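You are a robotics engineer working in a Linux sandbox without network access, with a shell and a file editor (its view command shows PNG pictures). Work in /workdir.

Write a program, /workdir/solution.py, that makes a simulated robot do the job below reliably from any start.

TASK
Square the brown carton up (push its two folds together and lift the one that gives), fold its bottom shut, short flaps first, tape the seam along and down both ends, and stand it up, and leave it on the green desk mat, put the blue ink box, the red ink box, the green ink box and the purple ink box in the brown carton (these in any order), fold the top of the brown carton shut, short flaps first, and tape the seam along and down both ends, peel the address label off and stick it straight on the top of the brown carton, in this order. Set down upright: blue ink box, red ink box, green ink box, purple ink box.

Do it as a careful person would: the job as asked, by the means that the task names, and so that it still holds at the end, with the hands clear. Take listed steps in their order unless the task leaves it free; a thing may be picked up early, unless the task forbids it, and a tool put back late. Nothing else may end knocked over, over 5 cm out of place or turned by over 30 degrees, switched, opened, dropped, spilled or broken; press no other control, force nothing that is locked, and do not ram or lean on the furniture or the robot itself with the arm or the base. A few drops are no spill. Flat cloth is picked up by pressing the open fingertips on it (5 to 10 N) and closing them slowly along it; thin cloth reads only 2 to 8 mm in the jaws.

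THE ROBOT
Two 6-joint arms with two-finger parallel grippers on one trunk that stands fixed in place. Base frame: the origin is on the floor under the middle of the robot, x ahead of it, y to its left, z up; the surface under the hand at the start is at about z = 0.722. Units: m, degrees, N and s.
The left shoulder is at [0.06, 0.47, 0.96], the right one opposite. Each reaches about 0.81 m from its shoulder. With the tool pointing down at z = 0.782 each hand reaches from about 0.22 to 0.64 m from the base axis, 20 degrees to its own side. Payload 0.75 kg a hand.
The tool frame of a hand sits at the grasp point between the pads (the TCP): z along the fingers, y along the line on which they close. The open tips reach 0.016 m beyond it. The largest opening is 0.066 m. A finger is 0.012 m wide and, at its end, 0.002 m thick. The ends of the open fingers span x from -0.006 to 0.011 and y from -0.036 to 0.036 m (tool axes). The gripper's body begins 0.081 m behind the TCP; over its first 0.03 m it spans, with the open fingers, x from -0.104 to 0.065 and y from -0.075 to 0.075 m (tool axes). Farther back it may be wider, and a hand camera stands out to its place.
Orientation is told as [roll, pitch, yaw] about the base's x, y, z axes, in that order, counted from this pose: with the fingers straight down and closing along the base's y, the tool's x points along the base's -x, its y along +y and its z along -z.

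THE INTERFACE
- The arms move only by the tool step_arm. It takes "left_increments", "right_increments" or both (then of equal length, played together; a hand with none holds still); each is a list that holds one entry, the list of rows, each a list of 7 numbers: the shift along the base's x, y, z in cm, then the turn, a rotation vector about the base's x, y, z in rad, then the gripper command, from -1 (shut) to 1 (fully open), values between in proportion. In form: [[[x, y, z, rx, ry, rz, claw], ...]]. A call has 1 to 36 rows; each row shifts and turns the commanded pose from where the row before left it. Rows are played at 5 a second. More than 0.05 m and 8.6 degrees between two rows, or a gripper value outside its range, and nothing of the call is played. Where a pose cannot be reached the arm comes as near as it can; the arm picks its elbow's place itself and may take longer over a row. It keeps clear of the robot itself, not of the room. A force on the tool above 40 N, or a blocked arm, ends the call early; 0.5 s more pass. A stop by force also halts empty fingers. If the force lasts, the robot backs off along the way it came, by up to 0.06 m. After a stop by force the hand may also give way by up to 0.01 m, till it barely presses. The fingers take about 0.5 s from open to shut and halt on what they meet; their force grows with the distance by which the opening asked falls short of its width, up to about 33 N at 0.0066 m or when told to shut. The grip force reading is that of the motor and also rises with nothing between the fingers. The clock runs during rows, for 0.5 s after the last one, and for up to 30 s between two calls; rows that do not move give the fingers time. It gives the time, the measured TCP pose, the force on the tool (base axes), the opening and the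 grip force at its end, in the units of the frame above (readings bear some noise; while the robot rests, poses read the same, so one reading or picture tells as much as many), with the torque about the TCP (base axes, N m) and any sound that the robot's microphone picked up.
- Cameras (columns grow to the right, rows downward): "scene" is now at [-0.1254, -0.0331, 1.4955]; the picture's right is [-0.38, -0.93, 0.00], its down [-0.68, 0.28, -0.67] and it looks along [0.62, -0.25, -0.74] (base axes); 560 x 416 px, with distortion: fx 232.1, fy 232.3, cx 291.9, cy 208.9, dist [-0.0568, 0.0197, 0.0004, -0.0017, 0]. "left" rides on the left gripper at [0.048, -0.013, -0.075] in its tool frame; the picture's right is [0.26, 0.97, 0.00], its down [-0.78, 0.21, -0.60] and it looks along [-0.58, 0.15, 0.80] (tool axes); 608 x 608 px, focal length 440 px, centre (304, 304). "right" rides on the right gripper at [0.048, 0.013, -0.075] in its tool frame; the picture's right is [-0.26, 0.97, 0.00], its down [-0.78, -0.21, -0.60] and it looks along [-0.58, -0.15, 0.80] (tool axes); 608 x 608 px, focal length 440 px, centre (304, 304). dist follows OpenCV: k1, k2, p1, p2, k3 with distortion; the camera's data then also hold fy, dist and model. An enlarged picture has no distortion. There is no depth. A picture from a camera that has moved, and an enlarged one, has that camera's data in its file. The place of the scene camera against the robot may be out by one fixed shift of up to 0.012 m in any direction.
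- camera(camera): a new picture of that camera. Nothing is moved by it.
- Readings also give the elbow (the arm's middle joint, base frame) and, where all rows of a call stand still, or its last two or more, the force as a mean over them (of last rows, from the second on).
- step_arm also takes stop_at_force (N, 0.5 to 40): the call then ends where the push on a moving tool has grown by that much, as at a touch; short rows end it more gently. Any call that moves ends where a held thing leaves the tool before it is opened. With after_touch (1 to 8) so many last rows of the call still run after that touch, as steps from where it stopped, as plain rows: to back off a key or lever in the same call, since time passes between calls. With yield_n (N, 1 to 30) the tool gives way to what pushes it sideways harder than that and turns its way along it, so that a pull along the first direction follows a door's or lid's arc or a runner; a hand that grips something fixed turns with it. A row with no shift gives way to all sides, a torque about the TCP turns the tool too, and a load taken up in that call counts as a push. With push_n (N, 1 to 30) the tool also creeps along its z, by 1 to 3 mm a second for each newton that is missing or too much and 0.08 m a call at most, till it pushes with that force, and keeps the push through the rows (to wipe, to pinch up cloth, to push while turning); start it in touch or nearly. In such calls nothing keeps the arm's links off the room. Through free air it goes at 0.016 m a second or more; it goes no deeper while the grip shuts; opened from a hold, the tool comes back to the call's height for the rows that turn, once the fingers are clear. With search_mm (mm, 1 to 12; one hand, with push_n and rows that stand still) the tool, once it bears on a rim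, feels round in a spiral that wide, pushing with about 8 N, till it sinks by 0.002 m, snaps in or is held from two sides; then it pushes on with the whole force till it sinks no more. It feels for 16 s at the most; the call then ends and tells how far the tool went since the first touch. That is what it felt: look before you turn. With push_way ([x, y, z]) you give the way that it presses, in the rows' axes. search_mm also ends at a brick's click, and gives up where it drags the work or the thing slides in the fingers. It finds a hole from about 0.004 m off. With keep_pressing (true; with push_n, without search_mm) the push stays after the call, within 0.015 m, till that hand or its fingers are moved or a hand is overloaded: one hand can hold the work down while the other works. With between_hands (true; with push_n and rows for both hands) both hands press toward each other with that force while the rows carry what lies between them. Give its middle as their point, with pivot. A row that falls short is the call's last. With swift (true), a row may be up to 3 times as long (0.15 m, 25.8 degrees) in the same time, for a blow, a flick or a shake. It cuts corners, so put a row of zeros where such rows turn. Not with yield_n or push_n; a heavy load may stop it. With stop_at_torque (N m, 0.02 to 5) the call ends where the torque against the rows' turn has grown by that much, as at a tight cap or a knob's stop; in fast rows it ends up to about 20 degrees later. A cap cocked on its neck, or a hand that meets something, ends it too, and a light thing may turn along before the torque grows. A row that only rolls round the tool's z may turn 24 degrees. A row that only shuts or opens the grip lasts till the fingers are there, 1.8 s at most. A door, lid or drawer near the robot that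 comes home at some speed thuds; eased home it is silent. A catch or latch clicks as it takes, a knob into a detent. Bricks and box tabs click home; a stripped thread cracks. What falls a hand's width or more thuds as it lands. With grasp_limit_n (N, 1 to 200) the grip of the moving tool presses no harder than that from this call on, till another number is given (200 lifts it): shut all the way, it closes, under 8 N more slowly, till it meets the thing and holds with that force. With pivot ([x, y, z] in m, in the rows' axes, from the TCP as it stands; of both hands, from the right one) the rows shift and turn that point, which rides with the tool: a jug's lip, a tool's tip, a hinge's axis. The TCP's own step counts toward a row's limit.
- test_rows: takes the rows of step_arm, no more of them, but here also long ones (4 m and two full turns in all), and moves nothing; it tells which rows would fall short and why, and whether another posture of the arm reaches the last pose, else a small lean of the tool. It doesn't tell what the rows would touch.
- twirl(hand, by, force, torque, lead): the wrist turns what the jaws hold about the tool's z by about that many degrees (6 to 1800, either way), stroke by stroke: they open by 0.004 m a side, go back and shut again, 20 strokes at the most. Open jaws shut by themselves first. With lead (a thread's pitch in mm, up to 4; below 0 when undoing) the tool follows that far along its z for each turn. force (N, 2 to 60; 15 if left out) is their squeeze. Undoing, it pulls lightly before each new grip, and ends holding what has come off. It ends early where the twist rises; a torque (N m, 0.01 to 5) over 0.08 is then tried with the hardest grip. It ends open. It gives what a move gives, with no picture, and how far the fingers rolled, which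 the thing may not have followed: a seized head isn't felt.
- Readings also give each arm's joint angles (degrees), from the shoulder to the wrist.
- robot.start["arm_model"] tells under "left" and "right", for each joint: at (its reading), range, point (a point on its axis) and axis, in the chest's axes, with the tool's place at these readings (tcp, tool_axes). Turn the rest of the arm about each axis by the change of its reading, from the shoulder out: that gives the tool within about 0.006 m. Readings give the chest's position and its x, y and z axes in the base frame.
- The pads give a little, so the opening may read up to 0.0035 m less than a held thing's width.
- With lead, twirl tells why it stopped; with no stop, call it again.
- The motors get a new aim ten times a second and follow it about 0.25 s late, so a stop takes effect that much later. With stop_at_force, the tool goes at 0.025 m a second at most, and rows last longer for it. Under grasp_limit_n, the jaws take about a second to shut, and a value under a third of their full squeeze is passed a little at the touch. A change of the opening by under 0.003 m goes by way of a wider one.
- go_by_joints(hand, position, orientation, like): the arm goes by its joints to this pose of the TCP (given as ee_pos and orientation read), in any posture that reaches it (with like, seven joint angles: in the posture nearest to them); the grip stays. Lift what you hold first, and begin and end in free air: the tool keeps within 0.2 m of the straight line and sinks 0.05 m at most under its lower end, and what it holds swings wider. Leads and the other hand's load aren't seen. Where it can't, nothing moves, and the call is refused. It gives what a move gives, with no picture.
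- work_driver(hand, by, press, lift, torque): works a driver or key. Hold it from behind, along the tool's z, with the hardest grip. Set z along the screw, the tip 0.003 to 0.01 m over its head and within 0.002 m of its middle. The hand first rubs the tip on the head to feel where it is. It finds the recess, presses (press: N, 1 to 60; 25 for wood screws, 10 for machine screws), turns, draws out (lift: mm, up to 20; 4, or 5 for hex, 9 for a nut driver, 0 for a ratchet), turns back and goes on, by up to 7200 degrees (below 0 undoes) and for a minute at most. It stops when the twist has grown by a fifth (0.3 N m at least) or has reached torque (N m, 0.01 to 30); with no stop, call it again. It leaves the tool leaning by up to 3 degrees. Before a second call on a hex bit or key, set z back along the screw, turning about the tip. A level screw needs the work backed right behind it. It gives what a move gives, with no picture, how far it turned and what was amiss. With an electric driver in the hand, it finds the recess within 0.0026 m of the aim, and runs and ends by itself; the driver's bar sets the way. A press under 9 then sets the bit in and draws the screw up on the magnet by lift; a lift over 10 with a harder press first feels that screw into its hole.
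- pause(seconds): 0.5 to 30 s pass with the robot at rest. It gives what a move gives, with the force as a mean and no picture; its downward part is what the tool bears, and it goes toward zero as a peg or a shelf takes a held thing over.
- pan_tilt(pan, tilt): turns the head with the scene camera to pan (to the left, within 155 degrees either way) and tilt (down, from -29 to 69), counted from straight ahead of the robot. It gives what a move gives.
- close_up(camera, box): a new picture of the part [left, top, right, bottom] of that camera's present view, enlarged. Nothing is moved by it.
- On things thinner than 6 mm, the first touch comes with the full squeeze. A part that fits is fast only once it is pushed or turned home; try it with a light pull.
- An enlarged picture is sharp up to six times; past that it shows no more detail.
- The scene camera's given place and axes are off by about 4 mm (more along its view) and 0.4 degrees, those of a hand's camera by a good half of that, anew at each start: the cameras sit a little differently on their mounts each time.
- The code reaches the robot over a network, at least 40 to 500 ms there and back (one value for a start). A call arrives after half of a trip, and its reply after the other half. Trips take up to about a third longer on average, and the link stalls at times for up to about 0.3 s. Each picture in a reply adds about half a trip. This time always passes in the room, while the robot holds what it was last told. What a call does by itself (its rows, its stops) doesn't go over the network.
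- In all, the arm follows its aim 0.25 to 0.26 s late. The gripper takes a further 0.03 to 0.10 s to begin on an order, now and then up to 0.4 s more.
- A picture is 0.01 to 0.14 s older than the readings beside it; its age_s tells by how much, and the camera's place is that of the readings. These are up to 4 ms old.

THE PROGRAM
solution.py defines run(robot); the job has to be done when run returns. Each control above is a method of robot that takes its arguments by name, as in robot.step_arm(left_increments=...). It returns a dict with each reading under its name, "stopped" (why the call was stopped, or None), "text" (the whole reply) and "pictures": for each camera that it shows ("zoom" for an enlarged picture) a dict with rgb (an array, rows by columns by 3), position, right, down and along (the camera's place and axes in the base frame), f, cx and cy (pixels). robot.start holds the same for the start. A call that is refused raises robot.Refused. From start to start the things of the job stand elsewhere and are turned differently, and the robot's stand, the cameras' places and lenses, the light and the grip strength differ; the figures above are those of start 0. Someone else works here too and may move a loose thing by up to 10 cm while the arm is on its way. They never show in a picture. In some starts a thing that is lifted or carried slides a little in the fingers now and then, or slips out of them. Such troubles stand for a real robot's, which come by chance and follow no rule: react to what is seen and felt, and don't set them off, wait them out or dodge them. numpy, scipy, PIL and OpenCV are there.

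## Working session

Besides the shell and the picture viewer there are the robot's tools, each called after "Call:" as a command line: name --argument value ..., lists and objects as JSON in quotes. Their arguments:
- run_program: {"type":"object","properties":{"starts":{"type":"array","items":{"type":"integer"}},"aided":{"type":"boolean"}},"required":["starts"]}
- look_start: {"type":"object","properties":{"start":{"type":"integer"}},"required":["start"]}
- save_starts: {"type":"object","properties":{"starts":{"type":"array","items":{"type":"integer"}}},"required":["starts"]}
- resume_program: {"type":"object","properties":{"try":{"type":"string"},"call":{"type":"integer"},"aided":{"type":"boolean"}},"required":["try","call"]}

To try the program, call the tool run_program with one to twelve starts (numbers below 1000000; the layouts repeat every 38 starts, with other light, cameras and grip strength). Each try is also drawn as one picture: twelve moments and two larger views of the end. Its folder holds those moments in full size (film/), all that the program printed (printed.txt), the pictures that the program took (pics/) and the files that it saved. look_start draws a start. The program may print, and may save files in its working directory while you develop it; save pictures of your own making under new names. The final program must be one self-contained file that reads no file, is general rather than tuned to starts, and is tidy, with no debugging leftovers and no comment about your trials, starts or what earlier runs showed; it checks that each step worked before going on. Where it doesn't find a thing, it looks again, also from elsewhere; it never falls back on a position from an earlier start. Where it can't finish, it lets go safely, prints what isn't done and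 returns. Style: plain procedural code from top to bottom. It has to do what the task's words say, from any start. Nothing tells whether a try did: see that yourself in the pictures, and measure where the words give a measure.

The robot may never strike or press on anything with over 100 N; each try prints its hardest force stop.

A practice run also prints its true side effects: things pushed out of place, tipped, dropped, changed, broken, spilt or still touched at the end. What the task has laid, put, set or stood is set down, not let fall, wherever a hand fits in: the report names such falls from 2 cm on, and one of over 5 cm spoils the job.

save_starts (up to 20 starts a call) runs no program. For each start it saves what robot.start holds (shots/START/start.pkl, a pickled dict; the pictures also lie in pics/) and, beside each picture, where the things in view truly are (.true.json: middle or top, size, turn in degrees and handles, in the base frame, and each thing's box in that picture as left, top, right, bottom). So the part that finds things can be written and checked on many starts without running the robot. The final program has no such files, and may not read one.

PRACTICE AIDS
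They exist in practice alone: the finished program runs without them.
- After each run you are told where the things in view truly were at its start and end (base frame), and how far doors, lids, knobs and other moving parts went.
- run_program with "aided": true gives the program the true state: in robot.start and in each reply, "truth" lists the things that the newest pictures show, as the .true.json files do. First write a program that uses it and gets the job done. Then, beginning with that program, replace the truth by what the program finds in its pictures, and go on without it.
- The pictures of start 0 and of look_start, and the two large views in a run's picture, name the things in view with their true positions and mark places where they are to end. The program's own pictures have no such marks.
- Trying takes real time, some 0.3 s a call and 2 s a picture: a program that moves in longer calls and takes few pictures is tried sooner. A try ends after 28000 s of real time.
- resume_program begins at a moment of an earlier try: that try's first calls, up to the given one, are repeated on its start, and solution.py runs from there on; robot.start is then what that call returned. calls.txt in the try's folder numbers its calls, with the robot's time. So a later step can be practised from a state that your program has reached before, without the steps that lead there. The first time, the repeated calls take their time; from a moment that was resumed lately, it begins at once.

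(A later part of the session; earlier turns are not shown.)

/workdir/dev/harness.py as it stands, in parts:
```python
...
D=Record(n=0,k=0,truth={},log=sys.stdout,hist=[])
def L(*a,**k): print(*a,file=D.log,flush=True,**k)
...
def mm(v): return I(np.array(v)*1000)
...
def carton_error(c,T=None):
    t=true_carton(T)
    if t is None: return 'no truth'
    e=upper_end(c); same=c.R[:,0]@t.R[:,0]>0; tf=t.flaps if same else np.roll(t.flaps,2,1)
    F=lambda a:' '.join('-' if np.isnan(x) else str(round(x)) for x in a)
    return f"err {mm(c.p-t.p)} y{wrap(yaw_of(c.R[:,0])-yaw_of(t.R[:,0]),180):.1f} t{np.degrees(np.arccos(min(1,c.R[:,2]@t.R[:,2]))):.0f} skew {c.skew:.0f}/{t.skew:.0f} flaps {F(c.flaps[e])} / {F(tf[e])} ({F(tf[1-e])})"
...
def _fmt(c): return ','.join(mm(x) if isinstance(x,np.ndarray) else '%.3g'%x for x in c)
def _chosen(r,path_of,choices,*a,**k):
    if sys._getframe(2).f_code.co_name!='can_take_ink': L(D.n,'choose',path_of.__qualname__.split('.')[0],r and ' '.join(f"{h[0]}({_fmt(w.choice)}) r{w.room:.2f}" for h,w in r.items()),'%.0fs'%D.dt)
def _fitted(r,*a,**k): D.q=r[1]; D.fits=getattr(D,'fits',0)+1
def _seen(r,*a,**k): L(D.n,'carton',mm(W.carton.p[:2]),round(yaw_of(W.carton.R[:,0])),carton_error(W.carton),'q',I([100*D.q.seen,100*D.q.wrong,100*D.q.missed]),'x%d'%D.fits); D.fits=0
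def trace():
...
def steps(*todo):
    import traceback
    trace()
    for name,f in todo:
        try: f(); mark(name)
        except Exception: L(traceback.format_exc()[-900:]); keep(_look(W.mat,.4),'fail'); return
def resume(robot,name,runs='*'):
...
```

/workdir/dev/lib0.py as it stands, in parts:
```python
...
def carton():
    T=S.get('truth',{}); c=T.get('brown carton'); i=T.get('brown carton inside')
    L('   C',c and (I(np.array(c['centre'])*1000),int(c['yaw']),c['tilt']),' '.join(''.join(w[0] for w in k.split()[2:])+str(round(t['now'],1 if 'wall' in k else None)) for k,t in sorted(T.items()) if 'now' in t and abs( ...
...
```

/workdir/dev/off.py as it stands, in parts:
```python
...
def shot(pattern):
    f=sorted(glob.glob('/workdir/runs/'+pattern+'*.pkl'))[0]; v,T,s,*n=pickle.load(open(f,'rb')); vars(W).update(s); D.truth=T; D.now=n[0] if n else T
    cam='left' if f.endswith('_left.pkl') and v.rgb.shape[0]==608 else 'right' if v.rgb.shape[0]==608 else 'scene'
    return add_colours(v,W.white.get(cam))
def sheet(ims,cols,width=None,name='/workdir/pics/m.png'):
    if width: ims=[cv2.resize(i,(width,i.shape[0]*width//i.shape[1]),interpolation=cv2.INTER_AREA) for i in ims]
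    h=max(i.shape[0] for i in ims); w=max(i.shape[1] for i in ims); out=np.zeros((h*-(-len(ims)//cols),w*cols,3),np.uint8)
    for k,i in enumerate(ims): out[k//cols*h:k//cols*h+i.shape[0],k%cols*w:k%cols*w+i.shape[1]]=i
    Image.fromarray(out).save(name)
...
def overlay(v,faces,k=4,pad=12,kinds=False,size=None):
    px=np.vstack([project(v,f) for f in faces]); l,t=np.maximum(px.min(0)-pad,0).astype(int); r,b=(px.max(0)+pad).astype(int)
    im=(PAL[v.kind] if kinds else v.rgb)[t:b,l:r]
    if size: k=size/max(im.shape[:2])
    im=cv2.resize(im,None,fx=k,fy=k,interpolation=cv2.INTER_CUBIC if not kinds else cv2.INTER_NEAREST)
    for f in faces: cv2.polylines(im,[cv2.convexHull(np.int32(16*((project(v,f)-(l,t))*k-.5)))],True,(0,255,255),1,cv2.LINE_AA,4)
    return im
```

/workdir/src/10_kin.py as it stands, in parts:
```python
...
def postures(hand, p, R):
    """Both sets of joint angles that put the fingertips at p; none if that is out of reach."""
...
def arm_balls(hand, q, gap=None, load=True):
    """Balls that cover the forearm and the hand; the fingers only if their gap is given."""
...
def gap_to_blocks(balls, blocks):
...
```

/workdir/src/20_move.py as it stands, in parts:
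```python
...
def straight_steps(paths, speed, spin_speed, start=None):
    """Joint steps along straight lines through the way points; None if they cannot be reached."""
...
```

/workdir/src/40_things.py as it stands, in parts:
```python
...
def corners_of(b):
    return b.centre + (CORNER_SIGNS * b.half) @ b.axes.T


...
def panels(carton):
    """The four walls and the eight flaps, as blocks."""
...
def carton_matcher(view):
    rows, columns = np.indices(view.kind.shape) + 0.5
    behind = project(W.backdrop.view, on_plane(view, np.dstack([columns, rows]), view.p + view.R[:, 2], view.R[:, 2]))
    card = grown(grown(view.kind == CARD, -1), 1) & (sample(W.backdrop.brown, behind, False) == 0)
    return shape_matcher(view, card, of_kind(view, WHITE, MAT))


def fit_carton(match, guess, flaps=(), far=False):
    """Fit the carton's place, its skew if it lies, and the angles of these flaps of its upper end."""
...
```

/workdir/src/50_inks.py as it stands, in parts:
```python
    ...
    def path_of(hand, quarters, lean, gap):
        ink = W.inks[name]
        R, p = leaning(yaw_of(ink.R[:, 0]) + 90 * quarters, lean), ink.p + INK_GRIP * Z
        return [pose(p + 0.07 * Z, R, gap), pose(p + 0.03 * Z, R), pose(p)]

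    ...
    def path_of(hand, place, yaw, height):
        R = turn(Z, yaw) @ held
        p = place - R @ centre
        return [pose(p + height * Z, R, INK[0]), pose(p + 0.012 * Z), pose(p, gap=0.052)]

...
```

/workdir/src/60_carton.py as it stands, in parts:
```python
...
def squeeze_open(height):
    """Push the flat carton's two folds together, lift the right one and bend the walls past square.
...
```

Call:
run_program --starts '[34,8,21,25,12,0]' --aided true

```text
start 34: the program ran to its end; ended at 477 s after 261 calls; force stops 0; side effects: none; picture: runs/054_start34/film.png
truly, at the start (base frame, m): brown carton middle [0.54, -0.207, 0.724], turned -117.0 degrees; green desk mat top [0.52, -0.24, 0.722], turned -90.0 degrees; blue ink box middle [0.421, 0.049, 0.751], turned 128.0 degrees; brown carton inside top [0.496, -0.185, 0.795], turned -117.0 degrees; red ink box middle [0.485, 0.13, 0.751], turned 167.0 degrees; green ink box middle [0.355, -0.085, 0.752], turned 176.0 degrees; purple ink box middle [0.5, 0.039, 0.751], turned 67.0 degrees; address label middle [0.606, 0.044, 0.795], turned -100.0 degrees; brown carton back bottom flap middle [0.396, -0.291, 0.733], turned to 0.0 degrees (shut 90.0, open 0.0); brown carton front bottom flap middle [0.458, -0.166, 0.724], turned to 0.0 degrees (shut 90.0, open 0.0); brown carton left bottom flap middle [0.475, -0.141, 0.73], turned to 0.0 degrees (shut 90.0, open 0.0); brown carton back wall middle [0.477, -0.332, 0.733], turned to 178.0 degrees (shut 90.0, open 0.0); brown carton left wall middle [0.554, -0.18, 0.73], turned to 2.0 degrees (shut 90.0, open 0.0); brown carton back top flap middle [0.559, -0.373, 0.733], turned to 0.0 degrees (shut 90.0, open 0.0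); brown carton left top flap middle [0.632, -0.219, 0.73], turned to 0.0 degrees (shut 90.0, open 0.0); brown carton front top flap middle [0.622, -0.248, 0.724], turned to 0.0 degrees (shut 90.0, open 0.0)
truly, at the end (base frame, m): brown carton middle [0.478, -0.001, 0.724], turned -63.0 degrees; green desk mat top [0.52, -0.24, 0.722], turned -90.0 degrees; blue ink box middle [0.361, 0.138, 0.751], turned 89.0 degrees; red ink box middle [0.475, 0.144, 0.751], turned 163.0 degrees; green ink box middle [0.42, 0.138, 0.751], turned -90.0 degrees; purple ink box middle [0.526, 0.159, 0.751], turned 112.0 degrees; address label middle [0.632, 0.078, 0.795], turned -103.0 degrees
truly, parts that move: brown carton back bottom flap turns from 90 (shut) to 0 (open) degrees: 0 at the start, 0 to 1 on the way, 1 at the end; brown carton front bottom flap turns from 90 (shut) to 0 (open) degrees: 0 at the start, 0 to 4.3 on the way, 1.3 at the end; brown carton left bottom flap turns from 90 (shut) to 0 (open) degrees: 0 at the start, 0 to 0 on the way, 0 at the end; brown carton back wall turns from 90 (shut) to 0 (open) degrees: 178 at the start, 45 to 178 on the way, 115.2 at the end; brown carton left wall turns from 90 (shut) to 0 (open) degrees: 2 at the start, 2 to 135 on the way, 64.8 at the end; brown carton back top flap turns from 90 (shut) to 0 (open) degrees: 0 at the start, 0 to 6.2 on the way, 1.5 at the end; brown carton left top flap turns from 90 (shut) to 0 (open) degrees: 0 at the start, 0 to 3.7 on the way, 1.7 at the end; brown carton front top flap turns from 90 (shut) to 0 (open) degrees: 0 at the start, 0 to 1.3 on the way, 0.1 at the end

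start 8: the program ran to its end; ended at 376 s after 150 calls; force stops 0; side effects: none; picture: runs/054_start8/film.png
truly, at the start (base frame, m): brown carton middle [0.39, -0.207, 0.724], turned -110.0 degrees; green desk mat top [0.37, -0.19, 0.722], turned -90.0 degrees; blue ink box middle [0.241, 0.088, 0.751], turned 121.0 degrees; brown carton inside top [0.343, -0.19, 0.795], turned -110.0 degrees; red ink box middle [0.291, 0.164, 0.751], turned -69.0 degrees; green ink box middle [0.399, 0.042, 0.751], turned -159.0 degrees; purple ink box middle [0.377, 0.117, 0.751], turned 90.0 degrees; address label middle [0.47, 0.119, 0.795], turned -88.0 degrees; brown carton left wall middle [0.4, -0.178, 0.73], turned to 2.0 degrees (shut 90.0, open 0.0); brown carton left bottom flap middle [0.318, -0.148, 0.73], turned to 0.0 degrees (shut 90.0, open 0.0); brown carton front bottom flap middle [0.304, -0.175, 0.724], turned to 0.0 degrees (shut 90.0, open 0.0); brown carton back wall middle [0.342, -0.338, 0.733], turned to 178.0 degrees (shut 90.0, open 0.0); brown carton back bottom flap middle [0.256, -0.307, 0.733], turned to 0.0 degrees (shut 90.0, open 0.0); brown carton left top flap middle [0.482, -0.208, 0.73], turned to 0.0 degrees (shut 90.0, open 0.0); brown carton front top flap middle [0.476, -0.238, 0.724], turned to 0.0 degrees (shut 90.0, open 0.0); brown carton back top flap middle [0.427, -0.369, 0.733], turned to 0.0 degrees (shut 90.0, open 0.0)
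truly, at the end (base frame, m): brown carton middle [0.373, -0.156, 0.724], turned -92.0 degrees; green desk mat top [0.37, -0.19, 0.722], turned -90.0 degrees; blue ink box middle [0.241, 0.088, 0.751], turned 121.0 degrees; brown carton inside top [0.324, -0.154, 0.795], turned -92.0 degrees; red ink box middle [0.291, 0.164, 0.751], turned -69.0 degrees; green ink box middle [0.343, 0.191, 0.751], turned -179.0 degrees; purple ink box middle [0.377, 0.119, 0.751], turned 89.0 degrees; address label middle [0.47, 0.119, 0.795], turned -88.0 degrees; red tape gun middle [0.435, -0.521, 0.749], turned 10.0 degrees
truly, parts that move: brown carton left wall turns from 90 (shut) to 0 (open) degrees: 2 at the start, 2 to 2 on the way, 2 at the end; brown carton left bottom flap turns from 90 (shut) to 0 (open) degrees: 0 at the start, 0 to 0.2 on the way, 0.2 at the end; brown carton front bottom flap turns from 90 (shut) to 0 (open) degrees: 0 at the start, 0 to 0 on the way, 0 at the end; brown carton back wall turns from 90 (shut) to 0 (open) degrees: 178 at the start, 178 to 178 on the way, 178 at the end; brown carton back bottom flap turns from 90 (shut) to 0 (open) degrees: 0 at the start, 0 to 0.4 on the way, 0.4 at the end; brown carton left top flap turns from 90 (shut) to 0 (open) degrees: 0 at the start, 0 to 0.4 on the way, 0.4 at the end; brown carton front top flap turns from 90 (shut) to 0 (open) degrees: 0 at the start, 0 to 0 on the way, -0 at the end; brown carton back top flap turns from 90 (shut) to 0 (open) degrees: 0 at the start, 0 to 0.4 on the way, 0.4 at the end

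start 21: the program ran to its end; ended at 223 s after 118 calls; force stops 0; side effects: none; picture: runs/054_start21/film.png
truly, at the start (base frame, m): green desk mat top [0.42, -0.24, 0.722], turned -90.0 degrees; blue ink box middle [0.503, -0.082, 0.753], turned -113.0 degrees; brown carton inside top [0.399, -0.305, 0.795], turned -24.0 degrees; red ink box middle [0.284, 0.067, 0.751], turned 88.0 degrees; green ink box middle [0.287, -0.121, 0.753], turned -86.0 degrees; purple ink box middle [0.399, 0.028, 0.751], turned 159.0 degrees; address label middle [0.498, 0.039, 0.795], turned -93.0 degrees; brown carton left bottom flap middle [0.356, -0.327, 0.73], turned to 0.0 degrees (shut 90.0, open 0.0); label feeder middle [0.538, 0.037, 0.757], turned -93.0 degrees; brown carton front bottom flap middle [0.382, -0.343, 0.724], turned to 0.0 degrees (shut 90.0, open 0.0); brown carton left wall middle [0.391, -0.247, 0.73], turned to 2.0 degrees (shut 90.0, open 0.0); brown carton left top flap middle [0.427, -0.167, 0.73], turned to 0.0 degrees (shut 90.0, open 0.0); brown carton back bottom flap middle [0.509, -0.4, 0.733], turned to 0.0 degrees (shut 90.0, open 0.0); brown carton back wall middle [0.547, -0.316, 0.733], turned to 178.0 degrees (shut 90.0, open 0.0); brown carton front top flap middle [0.456, -0.176, 0.724], turned to 0.0 degrees (shut 90.0, open 0.0); brown carton back top flap middle [0.584, -0.233, 0.733], turned to 0.0 degrees (shut 90.0, open 0.0)
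truly, at the end (base frame, m): brown carton middle [0.419, -0.259, 0.724], turned -24.0 degrees; green desk mat top [0.42, -0.24, 0.722], turned -90.0 degrees; blue ink box middle [0.503, -0.082, 0.753], turned -113.0 degrees; brown carton inside top [0.399, -0.305, 0.795], turned -24.0 degrees; red ink box middle [0.396, 0.129, 0.751], turned 0.0 degrees; green ink box middle [0.332, 0.13, 0.751], turned 0.0 degrees; purple ink box middle [0.263, 0.131, 0.751], turned -20.0 degrees; address label middle [0.498, 0.039, 0.795], turned -93.0 degrees; label feeder middle [0.538, 0.037, 0.757], turned -93.0 degrees; brown carton left top flap middle [0.427, -0.167, 0.73], turned to 0.0 degrees (shut 90.0, open 0.0); brown carton front top flap middle [0.456, -0.176, 0.724], turned to 0.0 degrees (shut 90.0, open 0.0); brown carton left wall middle [0.391, -0.247, 0.73], turned to 2.0 degrees (shut 90.0, open 0.0); brown carton back top flap middle [0.584, -0.233, 0.733], turned to 0.0 degrees (shut 90.0, open 0.0)
truly, parts that move: brown carton left bottom flap turns from 90 (shut) to 0 (open) degrees: 0 at the start, 0 to 0 on the way, 0 at the end; brown carton front bottom flap turns from 90 (shut) to 0 (open) degrees: 0 at the start, 0 to 0 on the way, 0 at the end; brown carton left wall turns from 90 (shut) to 0 (open) degrees: 2 at the start, 2 to 2 on the way, 2 at the end; brown carton left top flap turns from 90 (shut) to 0 (open) degrees: 0 at the start, 0 to 0 on the way, 0 at the end; brown carton back bottom flap turns from 90 (shut) to 0 (open) degrees: 0 at the start, 0 to 0 on the way, 0 at the end; brown carton back wall turns from 90 (shut) to 0 (open) degrees: 178 at the start, 178 to 178 on the way, 178 at the end; brown carton front top flap turns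 from 90 (shut) to 0 (open) degrees: 0 at the start, 0 to 0 on the way, 0 at the end; brown carton back top flap turns from 90 (shut) to 0 (open) degrees: 0 at the start, 0 to 0 on the way, 0 at the end

start 25: the program ran to its end; ended at 153 s after 81 calls; force stops 0; side effects: none; picture: runs/054_start25/film.png
truly, at the start (base frame, m): brown carton middle [0.495, -0.052, 0.724], turned -84.0 degrees; green desk mat top [0.52, -0.09, 0.722], turned -90.0 degrees; blue ink box middle [0.382, 0.194, 0.751], turned 108.0 degrees; brown carton inside top [0.445, -0.058, 0.795], turned -84.0 degrees; red ink box middle [0.417, 0.272, 0.751], turned -136.0 degrees; green ink box middle [0.506, 0.158, 0.751], turned -175.0 degrees; purple ink box middle [0.525, 0.232, 0.751], turned -56.0 degrees; address label middle [0.632, 0.205, 0.795], turned -69.0 degrees; brown carton left bottom flap middle [0.405, -0.032, 0.73], turned to 0.0 degrees (shut 90.0, open 0.0); brown carton front bottom flap middle [0.404, -0.062, 0.724], turned to 0.0 degrees (shut 90.0, open 0.0); brown carton left wall middle [0.492, -0.022, 0.73], turned to 2.0 degrees (shut 90.0, open 0.0); brown carton back bottom flap middle [0.419, -0.201, 0.733], turned to 0.0 degrees (shut 90.0, open 0.0); brown carton back wall middle [0.509, -0.192, 0.733], turned to 178.0 degrees (shut 90.0, open 0.0); brown carton left top flap middle [0.579, -0.013, 0.73], turned to 0.0 degrees (shut 90.0, open 0.0); label feeder middle [0.67, 0.22, 0.757], turned -69.0 degrees; brown carton front top flap middle [0.586, -0.043, 0.724], turned to 0.0 degrees (shut 90.0, open 0.0)
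truly, at the end (base frame, m): brown carton middle [0.541, -0.03, 0.724], turned -117.0 degrees; green desk mat top [0.52, -0.09, 0.722], turned -90.0 degrees; blue ink box middle [0.382, 0.194, 0.751], turned 108.0 degrees; brown carton inside top [0.497, -0.008, 0.795], turned -117.0 degrees; red ink box middle [0.417, 0.272, 0.751], turned -136.0 degrees; green ink box middle [0.506, 0.158, 0.751], turned -175.0 degrees; purple ink box middle [0.525, 0.232, 0.751], turned -56.0 degrees; address label middle [0.632, 0.205, 0.795], turned -69.0 degrees; brown carton back top flap middle [0.557, -0.197, 0.732], turned to 0.5 degrees (shut 90.0, open 0.0); red tape gun middle [0.553, -0.403, 0.749], turned 18.0 degrees; brown carton back wall middle [0.476, -0.155, 0.733], turned to 178.0 degrees (shut 90.0, open 0.0); brown carton front top flap middle [0.622, -0.072, 0.724], turned to 0.0 degrees (shut 90.0, open 0.0); brown carton left top flap middle [0.632, -0.044, 0.73], turned to 0.0 degrees (shut 90.0, open 0.0); brown carton right bottom flap middle [0.385, -0.141, 0.726], turned to -0.0 degrees (shut 90.0, open 0.0); brown carton back bottom flap middle [0.395, -0.113, 0.733], turned to 0.0 degrees (shut 90.0, open 0.0); brown carton left wall middle [0.555, -0.004, 0.73], turned to 2.0 degrees (shut 90.0, open 0.0)
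truly, parts that move: brown carton left bottom flap turns from 90 (shut) to 0 (open) degrees: 0 at the start, 0 to 0 on the way, 0 at the end; brown carton front bottom flap turns from 90 (shut) to 0 (open) degrees: 0 at the start, 0 to 0 on the way, 0 at the end; brown carton left wall turns from 90 (shut) to 0 (open) degrees: 2 at the start, 2 to 2 on the way, 2 at the end; brown carton back bottom flap turns from 90 (shut) to 0 (open) degrees: 0 at the start, 0 to 0 on the way, 0 at the end; brown carton back wall turns from 90 (shut) to 0 (open) degrees: 178 at the start, 178 to 178 on the way, 178 at the end; brown carton left top flap turns from 90 (shut) to 0 (open) degrees: 0 at the start, 0 to 0 on the way, 0 at the end; brown carton front top flap turns from 90 (shut) to 0 (open) degrees: 0 at the start, 0 to 0 on the way, 0 at the end; brown carton back top flap turns from 90 (shut) to 0 (open) degrees: 0 at the start, 0 to 0.5 on the way, 0.5 at the end

start 12: the program ran to its end; ended at 244 s after 119 calls; force stops 1, the hardest at 40 N; side effects: none; picture: runs/054_start12/film.png
truly, at the start (base frame, m): green desk mat top [0.42, -0.09, 0.722], turned -90.0 degrees; blue ink box middle [0.374, 0.177, 0.751], turned 113.0 degrees; brown carton inside top [0.377, -0.052, 0.795], turned -70.0 degrees; red ink box middle [0.293, 0.173, 0.751], turned -67.0 degrees; green ink box middle [0.58, 0.03, 0.752], turned -107.0 degrees; purple ink box middle [0.328, 0.274, 0.751], turned 105.0 degrees; address label middle [0.532, 0.225, 0.795], turned -82.0 degrees; brown carton back wall middle [0.473, -0.166, 0.733], turned to 178.0 degrees (shut 90.0, open 0.0); brown carton back bottom flap middle [0.387, -0.198, 0.733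], turned to 0.0 degrees (shut 90.0, open 0.0); brown carton front bottom flap middle [0.338, -0.067, 0.724], turned to 0.0 degrees (shut 90.0, open 0.0); brown carton left wall middle [0.413, -0.007, 0.73], turned to 2.0 degrees (shut 90.0, open 0.0); brown carton left bottom flap middle [0.331, -0.037, 0.73], turned to 0.0 degrees (shut 90.0, open 0.0); brown carton back top flap middle [0.558, -0.134, 0.733], turned to 0.0 degrees (shut 90.0, open 0.0); brown carton front top flap middle [0.509, -0.003, 0.724], turned to 0.0 degrees (shut 90.0, open 0.0); brown carton left top flap middle [0.495, 0.024, 0.73], turned to 0.0 degrees (shut 90.0, open 0.0); label feeder middle [0.572, 0.23, 0.757], turned -82.0 degrees
truly, at the end (base frame, m): brown carton middle [0.427, -0.057, 0.724], turned -90.0 degrees; green desk mat top [0.42, -0.09, 0.722], turned -90.0 degrees; blue ink box middle [0.374, 0.177, 0.751], turned 113.0 degrees; brown carton inside top [0.378, -0.058, 0.795], turned -90.0 degrees; red ink box middle [0.293, 0.173, 0.751], turned -67.0 degrees; green ink box middle [0.273, 0.283, 0.751], turned 90.0 degrees; purple ink box middle [0.328, 0.274, 0.751], turned 105.0 degrees; address label middle [0.532, 0.225, 0.795], turned -82.0 degrees; brown carton left bottom flap middle [0.34, -0.028, 0.73], turned to 0.4 degrees (shut 90.0, open 0.0); brown carton front bottom flap middle [0.336, -0.058, 0.724], turned to -0.0 degrees (shut 90.0, open 0.0); brown carton left wall middle [0.427, -0.027, 0.73], turned to 2.0 degrees (shut 90.0, open 0.0); brown carton back bottom flap middle [0.337, -0.198, 0.733], turned to 0.0 degrees (shut 90.0, open 0.0); brown carton back wall middle [0.428, -0.197, 0.733], turned to 178.0 degrees (shut 90.0, open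 0.0); label feeder middle [0.572, 0.23, 0.757], turned -82.0 degrees; carton leaflet middle [0.755, -0.014, 0.853], turned -91.0 degrees
truly, parts that move: brown carton back wall turns from 90 (shut) to 0 (open) degrees: 178 at the start, 178 to 178 on the way, 178 at the end; brown carton back bottom flap turns from 90 (shut) to 0 (open) degrees: 0 at the start, 0 to 0 on the way, 0 at the end; brown carton front bottom flap turns from 90 (shut) to 0 (open) degrees: 0 at the start, 0 to 0 on the way, -0 at the end; brown carton left wall turns from 90 (shut) to 0 (open) degrees: 2 at the start, 2 to 2 on the way, 2 at the end; brown carton left bottom flap turns from 90 (shut) to 0 (open) degrees: 0 at the start, 0 to 0.4 on the way, 0.4 at the end; brown carton back top flap turns from 90 (shut) to 0 (open) degrees: 0 at the start, 0 to 0.5 on the way, 0.5 at the end; brown carton front top flap turns from 90 (shut) to 0 (open) degrees: 0 at the start, 0 to 0 on the way, 0 at the end; brown carton left top flap turns from 90 (shut) to 0 (open) degrees: 0 at the start, 0 to 0 on the way, 0 at the end

start 0: the program ran to its end; ended at 407 s after 218 calls; force stops 0; side effects: none; picture: runs/054_start0/film.png
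truly, at the start (base frame, m): brown carton middle [0.426, -0.186, 0.724], turned -82.0 degrees; green desk mat top [0.42, -0.19, 0.722], turned -90.0 degrees; blue ink box middle [0.327, 0.075, 0.751], turned -72.0 degrees; brown carton inside top [0.376, -0.192, 0.795], turned -82.0 degrees; red ink box middle [0.263, 0.171, 0.751], turned 127.0 degrees; green ink box middle [0.402, 0.077, 0.751], turned -108.0 degrees; purple ink box middle [0.355, 0.16, 0.751], turned -178.0 degrees; address label middle [0.506, 0.139, 0.795], turned -103.0 degrees; brown carton left bottom flap middle [0.335, -0.167, 0.73], turned to 0.0 degrees (shut 90.0, open 0.0); brown carton left wall middle [0.422, -0.156, 0.73], turned to 2.0 degrees (shut 90.0, open 0.0); brown carton front bottom flap middle [0.335, -0.198, 0.724], turned to 0.0 degrees (shut 90.0, open 0.0); label feeder middle [0.545, 0.13, 0.757], turned -103.0 degrees; brown carton left top flap middle [0.508, -0.144, 0.73], turned to 0.0 degrees (shut 90.0, open 0.0); brown carton front top flap middle [0.516, -0.174, 0.724], turned to 0.0 degrees (shut 90.0, open 0.0); brown carton back bottom flap middle [0.354, -0.337, 0.733], turned to 0.0 degrees (shut 90.0, open 0.0); brown carton back wall middle [0.444, -0.324, 0.733], turned to 178.0 degrees (shut 90.0, open 0.0)
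truly, at the end (base frame, m): green desk mat top [0.42, -0.19, 0.722], turned -90.0 degrees; blue ink box middle [0.406, 0.181, 0.751], turned -91.0 degrees; brown carton inside top [0.356, -0.148, 0.795], turned -94.0 degrees; red ink box middle [0.263, 0.171, 0.751], turned 127.0 degrees; green ink box middle [0.298, 0.123, 0.751], turned 160.0 degrees; purple ink box middle [0.355, 0.16, 0.751], turned -178.0 degrees; address label middle [0.506, 0.139, 0.795], turned -103.0 degrees; brown carton left top flap middle [0.495, -0.128, 0.73], turned to 0.2 degrees (shut 90.0, open 0.0); brown carton front top flap middle [0.497, -0.159, 0.724], turned to -0.0 degrees (shut 90.0, open 0.0); brown carton left wall middle [0.408, -0.122, 0.73], turned to 2.0 degrees (shut 90.0, open 0.0); brown carton left bottom flap middle [0.321, -0.115, 0.73], turned to 0.2 degrees (shut 90.0, open 0.0); brown carton front bottom flap middle [0.315, -0.145, 0.724], turned to 0.1 degrees (shut 90.0, open 0.0); brown carton back top flap middle [0.486, -0.298, 0.732], turned to 0.5 degrees (shut 90.0, open 0.0); brown carton back wall middle [0.395, -0.291, 0.733], turned to 178.0 degrees (shut 90.0, open 0.0); label feeder middle [0.545, 0.13, 0.757], turned -103.0 degrees; brown carton back bottom flap middle [0.304, -0.284, 0.732], turned to 0.4 degrees (shut 90.0, open 0.0)
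truly, parts that move: brown carton left bottom flap turns from 90 (shut) to 0 (open) degrees: 0 at the start, 0 to 0.2 on the way, 0.2 at the end; brown carton left wall turns from 90 (shut) to 0 (open) degrees: 2 at the start, 2 to 2 on the way, 2 at the end; brown carton front bottom flap turns from 90 (shut) to 0 (open) degrees: 0 at the start, 0 to 0.1 on the way, 0.1 at the end; brown carton left top flap turns from 90 (shut) to 0 (open) degrees: 0 at the start, 0 to 0.2 on the way, 0.2 at the end; brown carton front top flap turns from 90 (shut) to 0 (open) degrees: 0 at the start, 0 to 0 on the way, -0 at the end; brown carton back bottom flap turns from 90 (shut) to 0 (open) degrees: 0 at the start, 0 to 0.4 on the way, 0.4 at the end; brown carton back wall turns from 90 (shut) to 0 (open) degrees: 178 at the start, 178 to 178 on the way, 178 at the end; brown carton back top flap turns from 90 (shut) to 0 (open) degrees: 0 at the start, 0 to 0.6 on the way, 0.5 at the end
```

```bash
cd /workdir; for D in runs/054*; do echo "#### $D"; grep -E "mark|!!|Stuck|Error|choose (sq|car)| B " $D/log.txt | cut -c1-130; done
```

```text
#### runs/054_start0
== mark cal call 59 t 129.3
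== mark survey call 72 t 142.5
115 choose squeeze_open l(45,-90,0) r1.00 r(30,90,0) r1.00 0s
  !! 133 step_arm stopped in row 5 (right hand): the arm was blocked; the commanded pose is now the measured one
217 choose squeeze_open None 0s
    try: f(); mark(name)
    raise Stuck("there is no room to " + task)
harness.Stuck: there is no room to square the carton
#### runs/054_start12
== mark cal call 59 t 132.4
== mark survey call 72 t 143.7
  !! 105 step_arm stopped in row 4 (right hand): the force on the tool passed its limit at 40 N (the readings are from after the s
118 choose squeeze_open None 0s
    try: f(); mark(name)
    raise Stuck("there is no room to " + task)
harness.Stuck: there is no room to square the carton
#### runs/054_start21
== mark cal call 59 t 122.4
== mark survey call 72 t 133.3
    raise Stuck("there is no room to " + task)
harness.Stuck: there is no room to take the blue ink box
#### runs/054_start25
== mark cal call 59 t 124.5
== mark survey call 72 t 135.0
80 choose squeeze_open None 0s
    try: f(); mark(name)
    raise Stuck("there is no room to " + task)
harness.Stuck: there is no room to square the carton
#### runs/054_start34
== mark cal call 59 t 105.9
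== mark survey call 73 t 115.1
134 choose squeeze_open l(49,-90,12) r0.94 r(30,90,0) r1.00 0s
  !! 152 step_arm stopped in row 5 (right hand): the arm was blocked (hand on something outside); the commanded pose is now the me
156 choose squeeze_open l(49,-90,12) r0.94 r(30,90,0) r1.00 0s
== mark square call 190 t 317.3
190 choose carry l(63,0,0.012) r1.00 r(56,0,0.012) r1.00 0s
  !! 192 step_arm right hand out of reach, approached as far as the arm can: row 19 (row 19: the arm can't take that pose from thi
   B 445 -203 799 yaw -85.7 up [  2 -88   0] skew 79.2 rb1
   B 436 -148 793 yaw -89.9 up [  0 -90   0] skew 76.0 rb1
   B 436 -148 793 yaw -89.9 up [  0 -90   0] skew 76.0 
   B 442 -151 797 yaw -90.0 up [  0 -85  -5] skew 73.4 bt6
== mark up call 212 t 357.0
212 choose carry l(63,0,0.012) r1.00 r(49,-40,0.012) r1.00 0s
216 choose carry l(63,0,0.012) r1.00 r(49,-40,0.012) r1.00 0s
   B 449 -95 796 yaw -94.2 up [ -4 -83   6] skew 60.4 fb4
   B 461 -83 790 yaw -92.8 up [  0 -90   0] skew 66.7 bb1 bt2
   B 496 -31 790 yaw -65.5 up [  0 -90   0] skew 66.1 bb1 fb1 bt2
   B 498 -35 782 yaw -64.0 up [  0 -90   0] skew 54.4 bb1 fb1 bt2 lt2
    raise Stuck("%s is not to be found" % what)
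harness.Stuck: the carton is not to be found
#### runs/054_start8
== mark cal call 59 t 140.7
== mark survey call 72 t 156.5
108 choose squeeze_open l(49,90,12) r0.94 r(30,90,0) r1.00 0s
  !! 125 step_arm stopped in row 7 (right hand): the arm was blocked; the commanded pose is now the measured one
    try: f(); mark(name)
    raise Stuck("%s is not to be found" % what)
harness.Stuck: the carton is not to be found
```

```bash
cd /workdir && f(){ echo "### $1"; sed -n "/mark survey/,\$p" runs/054_start$1/log.txt | grep -v "^ *\(File\|\^\|~\|try\|raise\|steps\)" | sed 's/ skew.* q / q /' | cut -c1-${3:-110} | sed -n "$2"; }; f 0 '14,44p'; f 12 '6,22p'; f 25 '1,9p'; f 8 '12,22p'; grep "!! 192" runs/054_start34/log.txt; grep -A30 "!! 192" runs/054_start34/log.txt | grep -E "carry [lr] p|carton" | head -12 | cut -c1-150
```

```text
### 0
115 choose squeeze_open l(45,-90,0) r1.00 r(30,90,0) r1.00 0s
118 carton 381 -171 -93 err 2 0 0 y-0.1 t0 q 98 2 1 x1
121 ground {'l': 2.9, 'r': 0.7}
  !! 133 step_arm stopped in row 5 (right hand): the arm was blocked; the commanded pose is now the measured o
136 carton 414 -151 -94 err 2 -1 0 y-0.1 t0 q 97 1 1 x1
137 carton 414 -151 -94 err 2 -1 0 y-0.2 t0 q 98 1 1 x1
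137 choose push_flat_carton r(543 -105 722,-982 -187 0,0.045,20) r1.00 0s
139 carton 414 -151 -95 err 2 -1 0 y-0.5 t1 q 98 1 1 x1
142 ground {'r': 3.4}
145 carton 414 -151 -94 err 1 -1 0 y-0.5 t0 q 98 1 1 x1
145 choose push_flat_carton r(543 -105 722,-983 -183 0,0.045,20) r1.00 0s
147 carton 414 -150 -94 err 2 0 0 y-0.3 t0 q 98 1 1 x1
150 ground {'r': 3.9}
153 carton 414 -151 -95 err 1 -1 0 y-0.7 t1 q 98 1 1 x1
153 choose push_flat_carton r(543 -106 722,-984 -180 0,0.045,20) r1.00 0s
155 carton 414 -150 -94 err 2 0 0 y-0.3 t0 q 98 1 1 x1
158 ground {'r': 2.3}
161 carton 414 -151 -95 err 2 -1 0 y-0.6 t1 q 98 1 1 x1
161 choose push_flat_carton r(543 -105 722,-983 -182 0,0.045,20) r1.00 0s
163 carton 414 -151 -94 err 2 -1 0 y-0.3 t0 q 98 1 1 x1
166 ground {'r': 3.0}
169 carton 414 -151 -95 err 1 -1 0 y-0.6 t1 q 98 1 1 x1
169 choose push_flat_carton r(543 -106 722,-984 -181 0,0.045,20) r1.00 0s
171 carton 414 -150 -94 err 2 0 0 y-0.2 t0 q 98 1 1 x1
174 ground {'r': 3.6}
177 carton 414 -151 -95 err 2 -1 0 y-0.5 t1 q 98 1 1 x1
177 choose push_flat_carton r(543 -106 722,-983 -182 0,0.045,20) r1.00 0s
179 carton 414 -149 -94 err 2 1 0 y-0.2 t0 q 98 1 1 x1
182 ground {'r': 4.3}
185 carton 414 -151 -95 err 1 -1 0 y-0.6 t1 q 98 1 1 x1
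185 choose push_flat_carton r(543 -106 722,-984 -180 0,0.045,20) r1.00 0s
### 12
91 choose push_flat_carton r(596 -145 722,-813 -582 0,0.09,20) r0.71 0s
93 carton 422 -35 -69 err 2 0 0 y0.3 t0 q 98 1 1 x1
96 ground {'r': 3.9}
99 carton 420 -19 -99 err 2 1 0 y0.2 t0 q 98 1 1 x1
99 choose push_flat_carton r(328 99 722,-152 -988 0,0.06,20) r0.88 0s
103 carton 420 -20 -99 err 2 0 0 y0.2 t0 q 62 1 1 x1
  !! 105 step_arm stopped in row 4 (right hand): the force on the tool passed its limit at 40 N (the readings 
106 ground {'r': 5.4}
109 carton 420 -19 -99 err 2 1 0 y0.2 t0 q 72 0 1 x1
109 choose push_flat_carton r(328 99 722,-152 -988 0,0.06,20) r0.88 0s
112 carton 420 -20 -99 err 2 0 0 y0.2 t0 q 64 1 1 x1
115 ground {'r': 4.5}
118 carton 426 -57 -89 err 3 1 0 y0.3 t0 q 63 0 1 x1
118 choose squeeze_open None 0s
Traceback (most recent call last):
### 25
== mark survey call 72 t 135.0
72 choose push_flat_carton r(650 -230 722,-931 -365 0,0.075,20) r0.57 0s
74 carton 504 -50 -84 err 2 0 0 y0.0 t0 q 98 2 1 x1
77 ground {'r': 4.0}
80 carton 551 -26 -117 err 3 2 0 y-0.1 t0 q 97 2 1 x1
80 choose push_flat_carton None 0s
80 choose push_flat_carton None 0s
80 choose squeeze_open None 0s
Traceback (most recent call last):
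### 8
105 ground {'r': 0.8}
108 carton 345 -167 -90 err 1 1 0 y-0.3 t0 q 91 2 1 x1
108 choose squeeze_open l(49,90,12) r0.94 r(30,90,0) r1.00 0s
111 carton 344 -167 -90 err 0 1 0 y-0.0 t0 q 91 2 1 x1
114 ground {'l': 4.0, 'r': 1.8}
  !! 125 step_arm stopped in row 7 (right hand): the arm was blocked; the commanded pose is now the measured o
Traceback (most recent call last):
harness.Stuck: the carton is not to be found
  !! 192 step_arm right hand out of reach, approached as far as the arm can: row 19 (row 19: the arm can't take that pose from this posture; short by 0.006 m and 2.0 degrees)
194 carton 435 -177 -94 err 2 -4 0 y-0.3 t0 skew 67/65 flaps 0 0 0 0 / 0 - 0 - (0 - 0 0) q 96 2 1 x1
197 carry l p 432 -102 801 e -1 -2 2 | 0 0 0 F -6 15 6 g 65.5 P -1 -8 0
197 carry r p 418 -310 797 e 2 -1 -2 | 0 0 0 F 2 -7 1 g 66.1 P 1 8 0
202 carry l p 418 -60 912 e -19 -14 3 | 0 0 -2 F -7 6 0 g 65.8 P 0 -8 0
202 carry r p 430 -241 912 e -8 15 3 | 1 0 2 F -7 -1 0 g 66.1 P 0 8 0
206 carry l p 426 -9 909 e -16 -16 3 | -1 0 -2 F -9 6 2 g 65.8 P 1 -8 0
206 carry r p 449 -183 910 e -11 18 4 | 1 0 2 F -10 -2 2 g 66.1 P -1 8 0
208 carry l p 427 -8 859 e -15 -16 3 | 0 0 -2 F -8 6 3 g 65.8 P 1 -8 0
208 carry r p 465 -189 892 e 5 11 36 | 5 -3 1 F -11 -10 32 g 61.9 P -1 8 0
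211 carton 341 -146 -83 err -96 -35 49 y5.7 t90 skew 100/46 flaps 0 0 0 0 / 1 - 0 0 (- 1 0 2) q 81 3 4 x2
216 carton 359 -138 -89 err -79 -28 52 y-0.6 t90 skew 99/65 flaps 0 0 0 0 / 1 0 0 0 (0 - - -) q 85 4 3 x1
219 carton 358 -135 -88 err -80 -26 52 y0.8 t90 skew 98/65 flaps 0 0 0 0 / 1 - 0 0 (0 - 0 -) q 85 4 3 x1
```

```bash
cd /workdir && cat >> dev/harness.py <<'E'
def why(path_of,choices,touching=(),ignore=(),*a,n=8,**k):
    "what limits each choice"
    for hand in choices:
        out=[]
        for choice in choices[hand][:n]:
            path=path_of(hand,*choice); best=(-9,'reach')
            for q in postures(hand,path[0].p,path[0].R):
                s=straight_steps({hand:path},.15,50.,{hand:Record(q=q,**vars(path[0]))})
                if not s: best=max(best,(-8,'limit' if all(postures(hand,p.p,p.R if p.R is not None else path[0].R) for p in path) else 'reach')); continue
                s=s[hand]; A=np.array([x for x,_ in s]); j=np.minimum(A-JOINT_LOW,JOINT_HIGH-A).min(0)
                c=[(j.min()/8,'J%d'%(j.argmin()+1)),((A[:,2].min()-22)/12,'elbow'),((np.abs(A[:,4]).min()-8)/10,'wrist')]
                for nm,bl in W.blocks.items():
                    if nm not in ignore and nm not in W.inks: c.append((min(min(gap_to_blocks(arm_balls(hand,x,load=False),bl)/.012,9 if nm in touching else gap_to_blocks(arm_balls(hand,x,g),bl)/.008) for x,g in s),nm))
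                best=max(best,min(c))
            out.append(f"({_fmt(choice)}){best[1]}"+('%.1f'%best[0] if best[0]>-8 else ''))
        L('   why',hand[0],*out)
E
python3 - <<'E'
p='/workdir/dev/harness.py'; s=open(p).read()
s=s.replace("""for h,w in r.items()),'%.0fs'%D.dt)
""","""for h,w in r.items()),'%.0fs'%D.dt)
    if sys._getframe(2).f_code.co_name=='get_ready' and (r is None or min(w.room for w in r.values())<.3): why(path_of,choices,*a,**k)
""")
s=s.replace("except Exception: L(traceback.format_exc()[-900:]);","except Exception as e: L('FAIL',repr(e),[f'{t.name}:{t.lineno}' for t in traceback.extract_tb(e.__traceback__) if t.name not in('g','steps','<lambda>')]);")
open(p,'w').write(s)
E
cat > /tmp/c.py <<'E'
import sys; sys.path.insert(0,'/workdir/dev')
import harness
from off import *
class Done(Exception): pass
def gr(task,path_of,choices,look,*a,**k): why(path_of,choices,*a); raise Done
harness.get_ready=gr
for pat in ('054_start12/s*_fail','054_start0/s*_fail','054_start25/s*_74_'):
    shot(pat); print(pat,mm(W.carton.p),mm(W.gun.p))
    try: harness.squeeze_open(.003)
    except Done: pass
ims=[]
for f in sorted(glob.glob('/workdir/runs/054_start8/s*_12[6-9]_*.pkl'))[:2]:
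    v=shot(f[14:-4]); W.carton.skew=70.
    c,q=fit_carton(carton_matcher(v),W.carton); print(carton_error(c),q); ims.append(overlay(v,[corners_of(b) for b in panels(c)],size=450))
for f in sorted(glob.glob('/workdir/runs/054_start34/s*_carry.png'))[:2]: ims.append(np.array(Image.open(f)))
sheet(ims,2,450)
E
python3 /tmp/c.py; grep "!! 105" runs/054_start12/log.txt
```

```text
054_start12/s*_fail 426 -57 796 462 -412 749
   why l (45,-90,0)feeder-0.4 (45,90,0)desk1.7 (41,-90,0)feeder0.4 (41,90,0)desk2.3 (49,-90,0)feeder-1.3 (49,90,0)desk0.9 (49,-90,12)label-0.9 (49,90,12)desk0.9
   why r (30,90,0)gun-1.6 (30,-90,0)gun-1.6 (36,90,0)gun-1.7 (36,-90,0)gun-1.9 (25,90,0)gun-1.1 (25,-90,0)gun-1.1
054_start0/s*_fail 414 -151 796 418 -516 749
   why l (45,-90,0)feeder0.4 (45,90,0)J21.3 (41,-90,0)feeder1.2 (41,90,0)J21.3 (49,-90,0)feeder-0.4 (49,90,0)desk0.9 (49,-90,12)feeder-1.3 (49,90,12)desk0.9
   why r (30,90,0)gun-1.0 (30,-90,0)gun-1.0 (36,90,0)gun-1.7 (36,-90,0)gun-1.7 (25,90,0)gun-0.5 (25,-90,0)gun-0.5
054_start25/s*_74_ 504 -50 796 560 -397 749
   why l (45,-90,0)label1.0 (45,90,0)desk1.7 (41,-90,0)label1.4 (41,90,0)J21.9 (49,-90,0)label0.6 (49,90,0)desk0.9 (49,-90,12)desk0.9 (49,90,12)desk0.9
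   why r (30,90,0)gun-1.9 (30,-90,0)gun-1.9 (36,90,0)gun-2.3 (36,-90,0)gun-2.3 (25,90,0)gun-1.5 (25,-90,0)gun-1.5
err -97 -2 0 y0.4 t0 skew 60/2 flaps 0 0 0 0 / - - 0 0 (- 0 0 0) namespace(cost=-5730.62760849414, area=10998, seen=0.65545887, wrong=0.056030344, missed=0.046320967)
  !! 105 step_arm stopped in row 4 (right hand): the force on the tool passed its limit at 40 N (the readings are from after the stop); the commanded pose is now the measured one
```

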